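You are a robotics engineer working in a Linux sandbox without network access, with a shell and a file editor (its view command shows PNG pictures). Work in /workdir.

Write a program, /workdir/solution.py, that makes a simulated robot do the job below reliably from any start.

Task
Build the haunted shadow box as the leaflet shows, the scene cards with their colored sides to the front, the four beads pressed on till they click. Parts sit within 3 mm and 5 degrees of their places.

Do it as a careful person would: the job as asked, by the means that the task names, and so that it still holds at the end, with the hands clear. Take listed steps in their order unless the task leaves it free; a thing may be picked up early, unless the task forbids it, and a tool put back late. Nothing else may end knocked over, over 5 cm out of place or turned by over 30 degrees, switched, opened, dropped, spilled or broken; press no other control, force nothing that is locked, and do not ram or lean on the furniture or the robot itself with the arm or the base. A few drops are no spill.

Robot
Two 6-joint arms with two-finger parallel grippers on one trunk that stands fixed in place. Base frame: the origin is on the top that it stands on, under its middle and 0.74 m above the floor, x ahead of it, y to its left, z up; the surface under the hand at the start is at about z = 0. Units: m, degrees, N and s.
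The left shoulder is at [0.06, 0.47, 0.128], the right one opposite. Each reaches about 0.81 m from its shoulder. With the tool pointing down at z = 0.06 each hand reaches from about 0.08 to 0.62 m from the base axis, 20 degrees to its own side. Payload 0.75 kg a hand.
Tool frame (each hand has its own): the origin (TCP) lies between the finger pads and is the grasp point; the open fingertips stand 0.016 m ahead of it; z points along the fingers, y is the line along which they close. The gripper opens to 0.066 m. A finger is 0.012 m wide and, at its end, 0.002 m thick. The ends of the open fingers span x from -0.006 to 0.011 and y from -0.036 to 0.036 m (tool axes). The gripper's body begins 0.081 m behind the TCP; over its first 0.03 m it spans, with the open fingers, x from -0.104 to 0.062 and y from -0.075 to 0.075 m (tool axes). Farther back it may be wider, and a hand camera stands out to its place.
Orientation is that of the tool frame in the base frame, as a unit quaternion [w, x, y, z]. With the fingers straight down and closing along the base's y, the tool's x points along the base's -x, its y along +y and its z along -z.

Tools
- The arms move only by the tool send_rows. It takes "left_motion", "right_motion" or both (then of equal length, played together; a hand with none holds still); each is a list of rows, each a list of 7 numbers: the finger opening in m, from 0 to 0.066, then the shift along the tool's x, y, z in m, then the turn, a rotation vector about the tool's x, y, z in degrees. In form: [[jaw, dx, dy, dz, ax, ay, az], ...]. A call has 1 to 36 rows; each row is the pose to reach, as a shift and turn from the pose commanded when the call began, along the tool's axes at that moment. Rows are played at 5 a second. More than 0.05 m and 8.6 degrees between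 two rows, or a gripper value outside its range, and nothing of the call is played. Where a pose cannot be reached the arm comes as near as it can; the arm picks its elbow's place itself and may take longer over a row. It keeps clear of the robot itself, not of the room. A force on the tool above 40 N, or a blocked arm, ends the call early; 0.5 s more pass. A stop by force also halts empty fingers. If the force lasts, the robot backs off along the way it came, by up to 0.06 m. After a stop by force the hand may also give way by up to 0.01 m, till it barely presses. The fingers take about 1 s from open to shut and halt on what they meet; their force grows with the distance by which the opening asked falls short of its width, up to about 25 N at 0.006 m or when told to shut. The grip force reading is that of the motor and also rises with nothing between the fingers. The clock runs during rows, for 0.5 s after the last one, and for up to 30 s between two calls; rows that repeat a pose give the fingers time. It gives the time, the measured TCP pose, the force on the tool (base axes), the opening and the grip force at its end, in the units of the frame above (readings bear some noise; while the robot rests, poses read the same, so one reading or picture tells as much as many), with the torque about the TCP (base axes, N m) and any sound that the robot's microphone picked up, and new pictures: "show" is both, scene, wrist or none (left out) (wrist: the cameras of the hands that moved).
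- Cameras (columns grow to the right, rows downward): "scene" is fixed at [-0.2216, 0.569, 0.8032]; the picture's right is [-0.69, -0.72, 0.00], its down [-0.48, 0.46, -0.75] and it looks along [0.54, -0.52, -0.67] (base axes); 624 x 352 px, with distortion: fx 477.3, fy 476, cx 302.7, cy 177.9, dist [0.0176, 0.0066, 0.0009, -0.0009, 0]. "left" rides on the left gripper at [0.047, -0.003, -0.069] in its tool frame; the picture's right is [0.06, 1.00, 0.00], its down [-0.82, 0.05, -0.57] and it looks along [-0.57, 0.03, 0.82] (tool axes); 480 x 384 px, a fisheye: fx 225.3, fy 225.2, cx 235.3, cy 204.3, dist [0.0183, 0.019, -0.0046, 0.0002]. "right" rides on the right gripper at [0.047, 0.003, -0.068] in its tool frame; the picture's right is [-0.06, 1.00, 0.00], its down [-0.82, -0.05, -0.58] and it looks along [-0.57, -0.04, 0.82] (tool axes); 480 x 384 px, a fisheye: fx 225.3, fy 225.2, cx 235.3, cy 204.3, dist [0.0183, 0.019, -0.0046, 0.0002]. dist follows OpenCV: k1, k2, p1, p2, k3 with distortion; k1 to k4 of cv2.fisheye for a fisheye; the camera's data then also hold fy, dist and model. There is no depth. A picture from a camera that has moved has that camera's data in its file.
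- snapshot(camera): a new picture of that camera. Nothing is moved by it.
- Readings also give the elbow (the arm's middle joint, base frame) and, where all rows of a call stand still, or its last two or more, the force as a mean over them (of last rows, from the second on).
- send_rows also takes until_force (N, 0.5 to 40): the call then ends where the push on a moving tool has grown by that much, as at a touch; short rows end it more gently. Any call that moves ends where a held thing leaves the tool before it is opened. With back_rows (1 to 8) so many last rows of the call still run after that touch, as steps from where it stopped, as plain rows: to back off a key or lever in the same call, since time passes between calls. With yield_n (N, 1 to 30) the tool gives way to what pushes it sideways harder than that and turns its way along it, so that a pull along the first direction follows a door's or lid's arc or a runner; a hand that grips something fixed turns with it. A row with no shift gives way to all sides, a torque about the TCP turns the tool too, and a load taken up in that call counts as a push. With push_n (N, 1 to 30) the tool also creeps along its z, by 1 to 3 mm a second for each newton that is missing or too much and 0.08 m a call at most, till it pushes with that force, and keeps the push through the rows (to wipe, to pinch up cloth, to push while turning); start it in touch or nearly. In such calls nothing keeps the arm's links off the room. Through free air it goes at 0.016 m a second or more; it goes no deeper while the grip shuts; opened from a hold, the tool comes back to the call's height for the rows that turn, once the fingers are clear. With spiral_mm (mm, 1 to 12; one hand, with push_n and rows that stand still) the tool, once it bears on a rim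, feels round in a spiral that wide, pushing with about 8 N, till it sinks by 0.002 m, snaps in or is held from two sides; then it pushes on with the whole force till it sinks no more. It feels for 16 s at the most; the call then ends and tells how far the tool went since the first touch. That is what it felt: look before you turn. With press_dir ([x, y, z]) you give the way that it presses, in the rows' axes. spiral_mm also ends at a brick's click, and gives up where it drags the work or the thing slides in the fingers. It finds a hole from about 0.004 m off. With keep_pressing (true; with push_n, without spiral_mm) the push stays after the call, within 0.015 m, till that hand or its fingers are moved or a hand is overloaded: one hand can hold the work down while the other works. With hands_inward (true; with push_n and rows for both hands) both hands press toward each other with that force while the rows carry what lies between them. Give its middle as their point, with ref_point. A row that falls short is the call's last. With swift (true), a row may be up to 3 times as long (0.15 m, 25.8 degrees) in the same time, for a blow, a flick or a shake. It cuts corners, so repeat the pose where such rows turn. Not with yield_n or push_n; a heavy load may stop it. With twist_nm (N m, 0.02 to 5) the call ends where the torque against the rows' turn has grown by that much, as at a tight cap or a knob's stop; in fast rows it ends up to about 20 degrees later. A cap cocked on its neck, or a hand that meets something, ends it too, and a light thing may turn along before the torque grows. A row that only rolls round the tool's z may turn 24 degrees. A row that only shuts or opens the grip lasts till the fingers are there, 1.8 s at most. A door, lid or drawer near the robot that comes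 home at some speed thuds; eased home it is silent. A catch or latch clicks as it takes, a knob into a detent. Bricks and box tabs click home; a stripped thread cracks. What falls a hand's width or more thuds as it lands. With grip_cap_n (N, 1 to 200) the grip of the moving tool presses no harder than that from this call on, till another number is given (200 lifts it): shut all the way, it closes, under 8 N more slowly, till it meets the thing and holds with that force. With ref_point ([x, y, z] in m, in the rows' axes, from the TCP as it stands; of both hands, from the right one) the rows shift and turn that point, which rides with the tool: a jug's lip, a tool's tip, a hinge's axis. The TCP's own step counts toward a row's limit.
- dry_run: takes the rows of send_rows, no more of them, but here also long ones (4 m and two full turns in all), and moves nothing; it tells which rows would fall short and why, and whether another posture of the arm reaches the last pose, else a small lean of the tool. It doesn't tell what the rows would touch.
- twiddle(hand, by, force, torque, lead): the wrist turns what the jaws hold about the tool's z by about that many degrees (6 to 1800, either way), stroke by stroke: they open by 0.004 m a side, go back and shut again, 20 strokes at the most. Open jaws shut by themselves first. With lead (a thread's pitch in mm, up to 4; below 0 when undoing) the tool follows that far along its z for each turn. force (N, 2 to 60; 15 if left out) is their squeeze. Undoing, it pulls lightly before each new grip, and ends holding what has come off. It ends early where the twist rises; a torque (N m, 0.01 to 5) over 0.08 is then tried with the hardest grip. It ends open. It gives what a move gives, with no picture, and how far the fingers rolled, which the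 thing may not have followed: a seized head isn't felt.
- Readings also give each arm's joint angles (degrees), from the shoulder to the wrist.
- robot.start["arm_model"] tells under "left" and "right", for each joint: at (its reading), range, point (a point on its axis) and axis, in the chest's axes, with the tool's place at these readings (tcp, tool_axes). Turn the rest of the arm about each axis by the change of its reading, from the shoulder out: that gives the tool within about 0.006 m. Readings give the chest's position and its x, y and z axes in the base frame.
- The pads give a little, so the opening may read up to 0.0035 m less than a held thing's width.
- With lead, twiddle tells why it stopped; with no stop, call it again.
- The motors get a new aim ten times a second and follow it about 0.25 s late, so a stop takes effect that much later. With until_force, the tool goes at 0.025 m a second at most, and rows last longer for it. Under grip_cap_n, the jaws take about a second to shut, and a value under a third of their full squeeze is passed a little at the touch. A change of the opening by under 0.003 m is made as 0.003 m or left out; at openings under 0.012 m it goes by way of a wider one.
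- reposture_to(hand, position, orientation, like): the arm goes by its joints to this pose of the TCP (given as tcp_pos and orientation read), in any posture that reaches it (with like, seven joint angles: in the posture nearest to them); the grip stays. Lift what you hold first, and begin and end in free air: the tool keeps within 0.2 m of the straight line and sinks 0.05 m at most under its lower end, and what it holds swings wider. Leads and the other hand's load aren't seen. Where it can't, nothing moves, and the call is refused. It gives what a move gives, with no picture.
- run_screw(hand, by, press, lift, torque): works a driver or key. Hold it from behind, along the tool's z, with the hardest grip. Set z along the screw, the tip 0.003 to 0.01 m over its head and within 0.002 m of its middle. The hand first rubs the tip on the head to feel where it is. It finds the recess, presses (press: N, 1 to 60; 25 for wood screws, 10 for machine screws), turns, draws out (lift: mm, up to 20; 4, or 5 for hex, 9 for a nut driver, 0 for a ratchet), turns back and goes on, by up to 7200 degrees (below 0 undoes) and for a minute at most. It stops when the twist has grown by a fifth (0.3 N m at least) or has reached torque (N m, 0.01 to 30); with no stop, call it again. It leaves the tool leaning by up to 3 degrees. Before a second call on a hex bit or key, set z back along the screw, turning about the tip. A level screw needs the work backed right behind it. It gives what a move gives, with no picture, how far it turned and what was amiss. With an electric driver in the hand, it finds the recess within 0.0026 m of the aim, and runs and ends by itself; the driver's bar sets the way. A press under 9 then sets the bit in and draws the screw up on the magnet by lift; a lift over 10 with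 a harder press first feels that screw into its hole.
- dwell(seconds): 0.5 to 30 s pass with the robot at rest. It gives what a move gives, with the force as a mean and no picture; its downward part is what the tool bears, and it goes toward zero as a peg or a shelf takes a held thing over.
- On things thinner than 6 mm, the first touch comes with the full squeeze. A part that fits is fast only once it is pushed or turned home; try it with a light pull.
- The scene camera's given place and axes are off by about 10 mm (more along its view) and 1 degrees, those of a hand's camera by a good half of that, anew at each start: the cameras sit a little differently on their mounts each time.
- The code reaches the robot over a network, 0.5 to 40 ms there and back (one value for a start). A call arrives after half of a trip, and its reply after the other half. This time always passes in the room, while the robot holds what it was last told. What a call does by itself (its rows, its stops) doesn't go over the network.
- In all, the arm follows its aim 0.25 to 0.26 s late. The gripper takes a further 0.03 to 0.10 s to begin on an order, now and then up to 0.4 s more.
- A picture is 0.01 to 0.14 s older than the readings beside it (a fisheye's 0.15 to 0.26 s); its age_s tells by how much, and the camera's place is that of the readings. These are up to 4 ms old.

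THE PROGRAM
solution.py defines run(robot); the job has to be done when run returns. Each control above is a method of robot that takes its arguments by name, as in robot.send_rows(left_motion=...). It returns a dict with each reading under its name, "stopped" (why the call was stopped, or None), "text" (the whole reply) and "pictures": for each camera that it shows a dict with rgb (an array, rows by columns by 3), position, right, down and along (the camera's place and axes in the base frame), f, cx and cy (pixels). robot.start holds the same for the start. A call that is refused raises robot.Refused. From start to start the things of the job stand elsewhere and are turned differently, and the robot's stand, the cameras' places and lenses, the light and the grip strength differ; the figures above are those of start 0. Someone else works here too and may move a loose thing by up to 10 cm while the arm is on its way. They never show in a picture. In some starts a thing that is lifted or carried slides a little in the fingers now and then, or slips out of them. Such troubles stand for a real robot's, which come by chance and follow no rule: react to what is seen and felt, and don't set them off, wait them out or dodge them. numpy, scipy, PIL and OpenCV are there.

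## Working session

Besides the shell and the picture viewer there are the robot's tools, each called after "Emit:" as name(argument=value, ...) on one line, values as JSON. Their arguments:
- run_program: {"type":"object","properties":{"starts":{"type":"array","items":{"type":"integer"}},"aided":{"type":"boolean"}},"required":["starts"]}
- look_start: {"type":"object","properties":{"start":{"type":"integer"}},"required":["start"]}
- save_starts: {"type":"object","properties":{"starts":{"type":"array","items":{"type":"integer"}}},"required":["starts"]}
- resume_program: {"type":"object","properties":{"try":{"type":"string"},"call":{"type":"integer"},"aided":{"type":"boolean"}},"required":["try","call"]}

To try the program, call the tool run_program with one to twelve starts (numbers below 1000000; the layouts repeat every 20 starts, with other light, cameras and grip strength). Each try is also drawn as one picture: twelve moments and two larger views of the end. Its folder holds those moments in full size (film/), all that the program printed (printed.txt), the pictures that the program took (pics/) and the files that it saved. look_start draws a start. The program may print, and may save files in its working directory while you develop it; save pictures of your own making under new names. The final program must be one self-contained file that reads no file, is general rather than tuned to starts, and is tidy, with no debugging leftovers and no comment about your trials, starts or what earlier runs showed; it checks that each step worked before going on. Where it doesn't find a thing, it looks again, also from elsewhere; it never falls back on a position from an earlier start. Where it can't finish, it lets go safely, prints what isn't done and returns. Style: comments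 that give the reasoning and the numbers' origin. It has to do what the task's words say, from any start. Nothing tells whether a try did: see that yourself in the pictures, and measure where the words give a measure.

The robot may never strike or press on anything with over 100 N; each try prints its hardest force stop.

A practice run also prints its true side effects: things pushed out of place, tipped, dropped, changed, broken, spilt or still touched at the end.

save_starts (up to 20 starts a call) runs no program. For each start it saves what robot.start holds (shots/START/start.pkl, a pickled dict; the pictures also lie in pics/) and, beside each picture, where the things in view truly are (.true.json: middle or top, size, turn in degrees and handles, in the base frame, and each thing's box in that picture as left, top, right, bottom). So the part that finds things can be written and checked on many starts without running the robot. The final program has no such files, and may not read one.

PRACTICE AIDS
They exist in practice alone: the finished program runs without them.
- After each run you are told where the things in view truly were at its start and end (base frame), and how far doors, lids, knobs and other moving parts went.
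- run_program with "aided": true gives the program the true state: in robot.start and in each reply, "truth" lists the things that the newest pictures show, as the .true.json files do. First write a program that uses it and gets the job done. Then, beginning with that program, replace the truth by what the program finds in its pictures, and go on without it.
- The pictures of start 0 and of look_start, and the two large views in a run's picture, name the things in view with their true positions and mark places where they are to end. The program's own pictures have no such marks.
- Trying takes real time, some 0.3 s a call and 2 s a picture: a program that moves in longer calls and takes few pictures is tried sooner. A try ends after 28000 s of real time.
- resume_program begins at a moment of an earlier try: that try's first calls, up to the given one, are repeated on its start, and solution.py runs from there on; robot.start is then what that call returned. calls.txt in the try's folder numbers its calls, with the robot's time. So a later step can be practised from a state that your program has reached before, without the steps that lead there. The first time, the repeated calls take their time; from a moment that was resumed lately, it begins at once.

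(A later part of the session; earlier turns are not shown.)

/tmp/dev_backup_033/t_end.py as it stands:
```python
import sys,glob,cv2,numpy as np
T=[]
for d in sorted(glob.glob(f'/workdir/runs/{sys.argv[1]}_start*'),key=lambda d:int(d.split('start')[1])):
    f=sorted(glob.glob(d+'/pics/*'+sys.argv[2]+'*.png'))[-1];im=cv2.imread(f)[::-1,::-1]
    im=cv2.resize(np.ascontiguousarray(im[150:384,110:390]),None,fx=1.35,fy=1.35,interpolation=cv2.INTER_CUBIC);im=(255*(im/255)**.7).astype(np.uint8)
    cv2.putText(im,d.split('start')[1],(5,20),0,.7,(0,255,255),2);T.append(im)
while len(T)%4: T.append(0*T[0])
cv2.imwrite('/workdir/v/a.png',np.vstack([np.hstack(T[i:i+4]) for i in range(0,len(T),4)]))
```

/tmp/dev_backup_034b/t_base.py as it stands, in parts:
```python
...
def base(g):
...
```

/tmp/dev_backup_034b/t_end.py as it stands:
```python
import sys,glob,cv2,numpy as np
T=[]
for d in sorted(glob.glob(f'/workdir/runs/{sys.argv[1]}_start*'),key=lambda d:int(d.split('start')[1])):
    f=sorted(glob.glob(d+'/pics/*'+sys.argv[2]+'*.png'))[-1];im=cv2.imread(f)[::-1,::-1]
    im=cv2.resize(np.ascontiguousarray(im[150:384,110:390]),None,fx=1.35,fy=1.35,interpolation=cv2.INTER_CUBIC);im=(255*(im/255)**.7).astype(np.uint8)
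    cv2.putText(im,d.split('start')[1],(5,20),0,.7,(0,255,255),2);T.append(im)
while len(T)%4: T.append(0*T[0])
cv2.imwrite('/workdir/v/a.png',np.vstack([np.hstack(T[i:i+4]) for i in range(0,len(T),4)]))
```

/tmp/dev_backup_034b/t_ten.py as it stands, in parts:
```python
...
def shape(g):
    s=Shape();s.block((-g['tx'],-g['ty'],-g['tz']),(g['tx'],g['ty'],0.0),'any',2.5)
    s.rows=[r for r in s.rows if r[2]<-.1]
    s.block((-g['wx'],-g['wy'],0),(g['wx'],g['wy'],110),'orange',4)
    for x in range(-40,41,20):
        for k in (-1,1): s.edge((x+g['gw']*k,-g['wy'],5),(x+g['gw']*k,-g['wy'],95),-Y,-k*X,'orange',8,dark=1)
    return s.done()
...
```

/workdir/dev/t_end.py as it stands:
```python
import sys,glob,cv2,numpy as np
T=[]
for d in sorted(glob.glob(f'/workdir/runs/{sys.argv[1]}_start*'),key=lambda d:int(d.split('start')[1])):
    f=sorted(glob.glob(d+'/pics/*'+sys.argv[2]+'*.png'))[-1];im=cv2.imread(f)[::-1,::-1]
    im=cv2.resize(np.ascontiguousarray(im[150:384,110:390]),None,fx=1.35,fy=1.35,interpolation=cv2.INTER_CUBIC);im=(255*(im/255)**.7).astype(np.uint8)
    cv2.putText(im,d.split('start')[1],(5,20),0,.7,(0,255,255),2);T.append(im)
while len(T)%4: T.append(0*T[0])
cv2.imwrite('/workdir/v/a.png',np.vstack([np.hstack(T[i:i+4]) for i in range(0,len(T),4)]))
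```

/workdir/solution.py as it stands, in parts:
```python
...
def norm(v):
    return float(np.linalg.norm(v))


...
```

```bash
cd /workdir; grep -n -i "candle\|WELL\|CUP" solution.py | head -30; python3 dev/t_end.py 036 left; python3 - <<'E'
import numpy as np
# start: base(x,y,yaw), candles
D={92:((343,-45,-102),(427,-30),(413,-93)),93:((226,-4,-93),(307,24),(303,-40)),94:((310,-41,-77),(379,7),(394,-55)),95:((325,-18,-89),(402,15),(403,-48)),96:((310,-41,-89),(390,-9),(390,-71)),97:((333,-22,-84),(407,19),(414,-46)),98:((370,-64,-85.5),(446,-26),(450,-91)),99:((297,-60,-88),(376,-24),(376,-89)),100:((336,-47,-86),(414,-11),(417,-74)),101:((340,-28,-97),(422,-5),(416,-68)),102:((289,-36,-91),(369,-4),(367,-69)),103:((292,-31,-82),(365,10),(374,-54)),
104:((382,-24,-79),(454,22),(465,-41)),105:((293,-34,-89),(370,0),(371,-66)),106:((296,-38,-94),(377,-12),(372,-77)),107:((289,-33,-87),(366,2),(369,-61)),108:((356,-49,-84),(432,-8),(439,-72)),109:((353,-37,-90),(432,-5),(433,-68)),110:((332,-37,-79),(404,10),(415,-54)),111:((315,-38,-81),(389,7),(398,-57)),112:((343,-45,-102),(427,-29),(414,-93)),113:((287,-34,-93),(367,-7),(366,-70)),114:((310,-40,-77),(380,8),(394,-53)),115:((323,-18,-88),(400,17),(401,-50))}
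for k,(b,*cs) in D.items():
    a=np.radians(b[2]+90);R=np.array([[np.cos(a),np.sin(a)],[-np.sin(a),np.cos(a)]])
    print(k,[(R@(np.array(c)-b[:2])).round(1).tolist() for c in cs])
E
```

```text
1:"""Builds the haunted shadow box in the leaflet's order: candles, walls, cards, roof, beads, figures.
281:def candle_shape():
463:    """0 to 1: how well white-balanced colours agree with paints. The 0.05 keeps the grain of dark
589:    """0 to 1: how well the views show a node's colours; 0.5 if they show none of its marks."""
772:    """Scores how well the targets' edges and colours would agree with the views if the mover, a node that
1238:class Candle(Part):
1333:        self.candles = [Candle("candle", candle_shape(), tray, (x, -102, top), (79, y, DECK - TENON))
1345:        self.parts = self.candles + self.walls + self.cards + [self.roof] + self.beads + self.figures
1528:        """Fit a part from near a pose. Gives how well the views then bear it out (0 to 1), and the pose."""
2384:        """Look the finished box over from well away, from the front and from behind, since later work may have
92 [[79.0, 32.1], [78.5, -32.4]]
93 [[79.4, 32.2], [78.8, -31.9]]
94 [[78.0, 31.2], [78.7, -32.5]]
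95 [[77.6, 31.7], [77.5, -31.4]]
96 [[80.5, 30.6], [79.5, -31.4]]
97 [[77.9, 33.0], [78.0, -32.3]]
98 [[78.7, 31.9], [77.6, -33.2]]
99 [[80.2, 33.2], [77.9, -31.7]]
100 [[80.3, 30.5], [78.9, -32.6]]
101 [[78.6, 32.8], [80.3, -30.4]]
102 [[79.4, 33.4], [78.6, -31.6]]
103 [[78.0, 30.4], [78.0, -34.2]]
104 [[79.5, 31.4], [78.2, -32.5]]
105 [[77.6, 32.7], [77.4, -33.4]]
106 [[79.0, 31.6], [78.5, -33.6]]
107 [[78.7, 30.9], [78.4, -32.1]]
108 [[79.9, 32.8], [80.1, -31.5]]
109 [[79.0, 32.0], [80.0, -31.0]]
110 [[79.6, 32.4], [78.2, -32.5]]
111 [[80.1, 32.9], [79.0, -31.8]]
112 [[78.8, 33.1], [79.4, -32.2]]
113 [[78.5, 31.1], [80.8, -31.8]]
114 [[79.0, 31.0], [78.9, -31.6]]
115 [[78.2, 32.3], [76.8, -34.7]]
```

View /workdir/v/a.png

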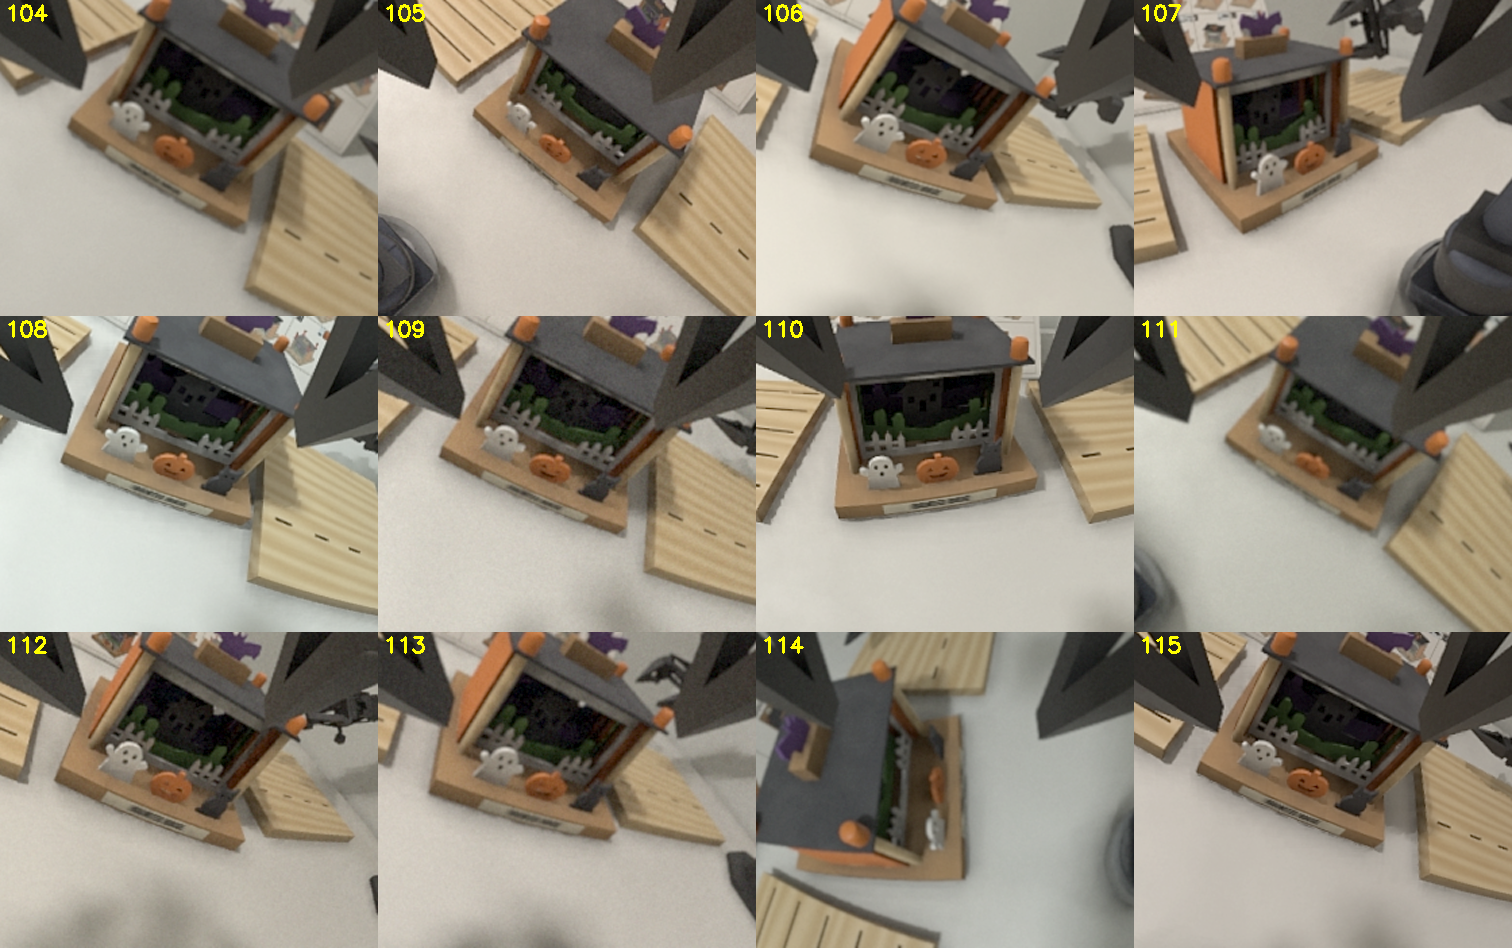

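```bash
cd /workdir; sed -n '225,300p;1236,1246p' solution.py; ls runs/036_start115/pics | head -60 | grep png | tr '\n' ' '
```

```text
# ======== The kit and the robot ========

# The kit's dimensions, measured in pictures. In each frame x runs to the back, y to the left and z up;
# a part's origin lies in the middle of the face that it rests on.
BOARD, DECK = 19, 22  # heights of the rack and the tray, and of the base's top
POST_TOP, PIN_TOP = 133, 146
POSTS = [(x, y) for x in (60, -60) for y in (80, -80)]
TENON = 14  # the length of tenons and tabs, and the depth of slots and sockets
CARD_HEIGHT, WALL_HEIGHT = 108, 110
LETTERING = box((-105, -30, 6), (-104, 30, 16))  # on the base's front; it would pass for a dark figure
CARD_COLOURS = ("blue", "purple", "black", "green", "white")  # the leaflet's order, back to front

# Each figure's colour, and the left half of its outline (y, z) from the foot to the crown.
FIGURES = {
    "bat": ("purple", [(14, 0), (15, 8), (22, 12), (27, 10), (28.8, 17.5), (25, 27), (14, 23), (6, 19), (4, 29), (2, 24)]),
    "ghost": ("white", [(16, 0), (13, 19), (17, 21), (19.7, 25), (17.5, 28.7), (12, 25), (10.5, 33.5), (7.5, 38), (3, 40.2)]),
    "pumpkin": ("orange", [(12.5, 0), (16.5, 4), (19, 9), (19.7, 14), (19, 19), (16.5, 24), (13, 27.5), (8, 29), (2.7, 28),
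                           (2.7, 35)]),
    "cat": ("black", [(15, 0), (15, 5), (12, 5.5), (12.5, 10), (12, 16), (8.5, 24), (9.6, 30), (8.7, 43), (4, 36.7)]),
}

# The lower outline (y, z) of each card's window, from its right side on, as far as it is plain; and up to what
# height the card is whole.
SCENERY = {
    "purple": (36, [(-66, 43.5), (-21.5, 36), (10, 37), (38, 39.5)]),
    "black": (26, [(-66, 26), (-22.7, 26), (-22.7, 67.3), (-27.3, 67.3), (-17.3, 85.3), (-7.3, 67.3)]),
    "green": (17, [(-66, 33.6), (-60, 32), (-60, 44), (-54, 48.7), (-48, 44), (-48, 29.3), (-10.7, 17.6), (15, 17.6)]),
    "white": (20, [(-66, 21), (-26, 21), (-26, 11.3), (22, 11.3)]),
}


def base_shape():
    shape = Shape(box((-105, -100, 0), (105, 100, DECK)), *(box((x - 5, y - 5, 0), (x + 5, y + 5, POST_TOP)) for x, y in POSTS),
                  *(box((x - 3, y - 3, POST_TOP), (x + 3, y + 3, PIN_TOP)) for x, y in POSTS))
    shape.block((-105, -100, 0), (105, 100, DECK), "brown", 8, foot=False)
    for side in (-1, 1):
        shape.slot((0, 80 * side, DECK), 30.35, 7.2, "brown")
        shape.ring(np.array((79, 32 * side, DECK)), 19, "brown", 24, other=(-1, 0), dark=1)
    for y in (-52, 0, 52):
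        shape.slot((-85, y, DECK), 2.2, 12.35, "brown")
    for x, y in POSTS:
        shape.rod(np.array((x, y, DECK)), POST_TOP - DECK, 5, "wood", 14)
        shape.rod(np.array((x, y, POST_TOP + 1)), 8, 3, "wood", 3)
        shape.column((x, y, DECK), 5, POST_TOP - DECK)
        shape.solid((x - 2.3, y - 2.3, POST_TOP), (x + 2.3, y + 2.3, PIN_TOP - 1))
    shape.mark([-95, -60, -30, 0, 30, 55, 95], [-92, -60, -30, 0, 30, 60, 92], [DECK], Z, "brown")
    return shape.done()


def board_shape(half_x, half_y):
    shape = Shape(box((-half_x, -half_y, 0), (half_x, half_y, BOARD)))
    shape.block((-half_x, -half_y, 0), (half_x, half_y, BOARD), "wood", 10, foot=False)
    shape.mark(np.linspace(-1, 1, 5) * (half_x - 8), np.linspace(-1, 1, 5) * (half_y - 8), [BOARD], Z, "wood")
    return shape.done()


def candle_shape():
    shape = Shape(box((-17, -17, 0), (17, 17, 25)), box((-4, -4, 25), (4, 4, 44)))
    shape.rod(np.zeros(3), 25, 18, "white", 6)
    shape.ring(25 * Z, 18, "white", 20)
    shape.ring(np.zeros(3), 18, "white", 20, face=(0, -1))
    shape.rod(30 * Z, 6, 4, "flame", 2)
    shape.column((0, 0, 0), 18, 25)
    shape.solid((-2.5, -2.5, 25), (2.5, 2.5, 43))
    shape.mark([-10, 10], [-10, 10], [25], Z, "white")
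    shape.mark([0], [0], [43.5], Z, "flame")
    return shape.done()


def wall_shape():
    """The grooves face -y. They are 3.6 wide and 6 deep, and flare to 7.6 at the top. The tenon's end tapers."""
    top = WALL_HEIGHT
    shape = Shape(box((-50, -7, 0), (50, 7, top)), box((-30, -7, -TENON), (30, 7, 0)))
    shape.edge((-50, 7, top), (50, 7, top), Z, Y, "orange")
    for k in (-1, 1):
        shape.edge((50 * k, -7, top), (50 * k, 7, top), Z, k * X, "orange", 4)


class Candle(Part):
    depth, drop, play, turns, gates, rests = TENON, 5, 1, range(0, 360, 10), (12 * Z,), (0 * Y, 90 * Y)
    grips = grips_at([(0, 0, 20)], range(0, 360, 20), (-30, -24, -18, -12, -6, 0, 6, 12, 18, 24, 30), 36, slack=10)
    spare_grips = grips_at([(0, 0, 15)], range(0, 360, 20), (-60, -50, -40, 40, 50, 60), 36)


class Wall(Part):
    # It comes in sideways between its posts, which leave 5 mm at each end.
    depth, tip, gates, crown = TENON, -TENON * Z, (-30 * Y + 6 * Z, 30 * Y + 6 * Z), np.array([0, 3, WALL_HEIGHT])
000_left.png 000_right.png 000_scene.png 003_left.png 005_left.png 009_right.png 011_right.png 013_left.png 016_right.png 018_right.png 021_right.png 023_left.png 026_left.png 028_left.png 031_right.png 034_right.png 043_right.png 047_left.png 048_right.png 058_left.png 059_right.png 064_left.png 065_right.png 068_right.png 082_right.png 086_left.png 088_left.png 089_right.png 098_left.png 099_right.png 
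```

```bash
cd /workdir; python3 - <<'E'
import numpy as np
from scipy.optimize import least_squares
# start 115: base pose from all the rounded true figures, then each part's distance from its seat
P={'base':((0,0),(323,-18)),'wallR':((0,-80),(324,-99)),'wallL':((0,80),(320,62)),'white':((-40,0),(282,-20)),'green':((-20,0),(302,-19)),'black':((0,0),(322,-18)),'purple':((20,0),(342,-17)),'blue':((40,0),(363,-18)),'roof':((0,0),(323,-18)),'ghost':((-85,52),(237,31)),'pumpkin':((-85,0),(238,-21)),'cat':((-85,-52),(239,-73)),'bead':((60,80),(381,63)),'c1':((79,32),(400,17)),'c2':((79,-32),(401,-50))}
def res(p,keys):
    a=np.radians(p[2]);R=np.array([[np.cos(a),-np.sin(a)],[np.sin(a),np.cos(a)]])
    return np.array([P[k][1]-(R@P[k][0]+p[:2]) for k in keys])
fit=least_squares(lambda p:res(p,list(P)[:-2]).ravel(),[323,-18,2],bounds=([322.5,-18.5,1.5],[323.5,-17.5,2.5])).x
print(fit.round(2),{k:round(float(np.linalg.norm(r)),1) for k,r in zip(P,res(fit,P))})
import glob,cv2,os
T=[]
for f in sorted(glob.glob('/workdir/runs/036_start108/film/*.png'))[:3]:
    im=cv2.imread(f);h,w=im.shape[:2];im=cv2.resize(im[int(.33*h):int(.85*h),int(.35*w):int(.8*w)],(500,330));cv2.putText(im,os.path.basename(f),(4,18),0,.6,(0,255,255),2);T.append(im)
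U=[]
for f in [f for f in sorted(glob.glob('/workdir/runs/036_start108/pics/*.png')) if 'scene' not in f][7:17]:
    im=cv2.resize(cv2.imread(f),(300,240));cv2.putText(im,os.path.basename(f),(4,18),0,.6,(0,255,255),2);U.append(im)
cv2.imwrite('/workdir/v/a.png',np.vstack([np.hstack(T),np.hstack(U[:5]),np.hstack(U[5:])]))
E
cmp solution.py runs/036_start115/solution.py && echo same file
```

```text
[322.54 -18.45   1.5 ] {'base': 0.6, 'wallR': 0.9, 'wallL': 0.7, 'white': 0.7, 'green': 0.5, 'black': 0.7, 'purple': 1.1, 'blue': 0.8, 'roof': 0.6, 'ghost': 0.8, 'pumpkin': 0.5, 'cat': 0.3, 'bead': 0.6, 'c1': 1.5, 'c2': 2.1}
same file
```

View /workdir/v/a.png

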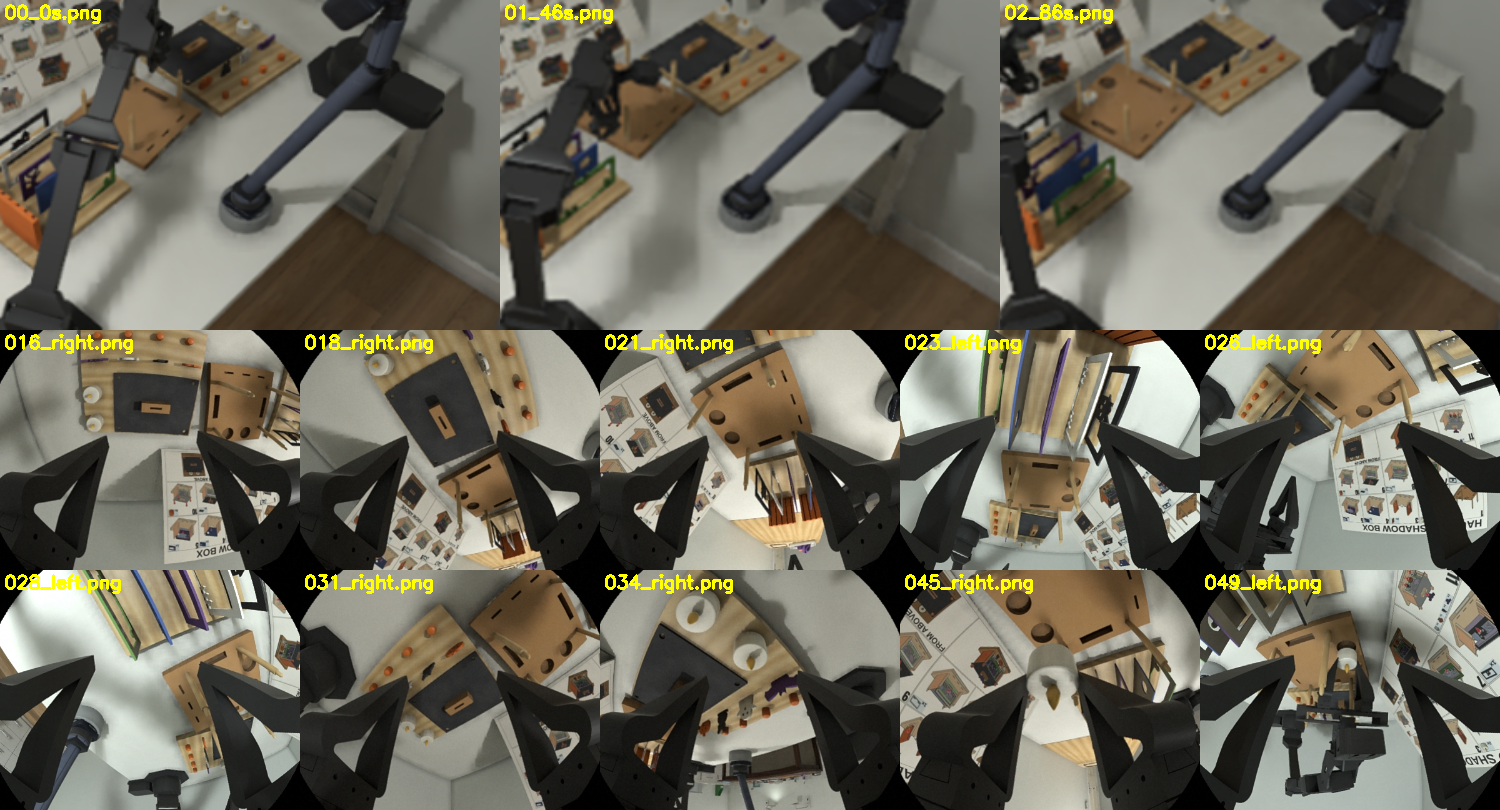

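```bash
cd /workdir; cmp solution.py runs/036_start104/solution.py && cmp solution.py runs/035_start92/solution.py && echo "identical to the file that ran"; grep -n "^import\|^from\|print(" solution.py; echo "--- leftovers:"; grep -n -i -E "open\(|pickle|imwrite|imread|truth|debug|dbg|todo|\btrial|earlier run|start [0-9]|/workdir" solution.py; wc -l solution.py
```

```text
identical to the file that ran
12:import itertools
13:from contextlib import suppress
15:import cv2
16:import numpy as np
17:from scipy.linalg import block_diag, eigh
18:from scipy.spatial.transform import Rotation
2368:                print(f"{name}: {setback}")
2431:        print(setback)
2435:    print("Not done: " + ", ".join(part.name for part in job.to_do) if job.to_do else "The shadow box is built.")
--- leftovers:
773:    they hang on, were shifted and turned. It is coarse, but fast enough for thousands of trials."""
793:    def score(self, trials, blur):
794:        rotations, total = Rotation.from_rotvec(trials[:, 3:], degrees=True).as_matrix(), np.zeros(len(trials))
796:            r, t = rotations, trials[:, :3]
809:        """How many pixels two trials lie apart in the first view."""
823:    def score(trials, blur):
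824:        return match.score(trials, blur) - 0.01 * ((trials @ whiten) ** 2).sum(1)
826:    # The search starts as blurred as its trials lie apart in the picture.
829:    trials = random.normal(size=(count, 6)) @ root.T
830:    trials[0] = 0
832:    for trial in trials[np.argsort(-score(trials, blurs[0]))[:count // 10]]:
833:        if len(seeds) < keep and all(match.apart(trial, seed) > 1.5 * blurs[0] for seed in seeds):
834:            seeds.append(trial)
839:            trials = mean + random.normal(size=(130, 6)) @ np.linalg.cholesky(covariance + 1e-9 * np.eye(6)).T
840:            trials[0] = mean
841:            scores = score(trials, blur)
842:            elite = trials[np.argsort(-scores)[:14]]
1519:            trials = np.c_[(middles - middle) @ rotation, 0 * middles]
1523:                scores += size * (Match([view], [part], part, [part]).score(trials, blur) - 0.4)
1813:        for trial, lift in enumerate([0, 5, 10, 16, 23, 31, 40] + list(random.uniform(5, 35, 50))):
1823:            if trial > 6:
1837:            if best[0] >= 0 or trial >= 6 and best[0] >= -2:
2435 solution.py
```

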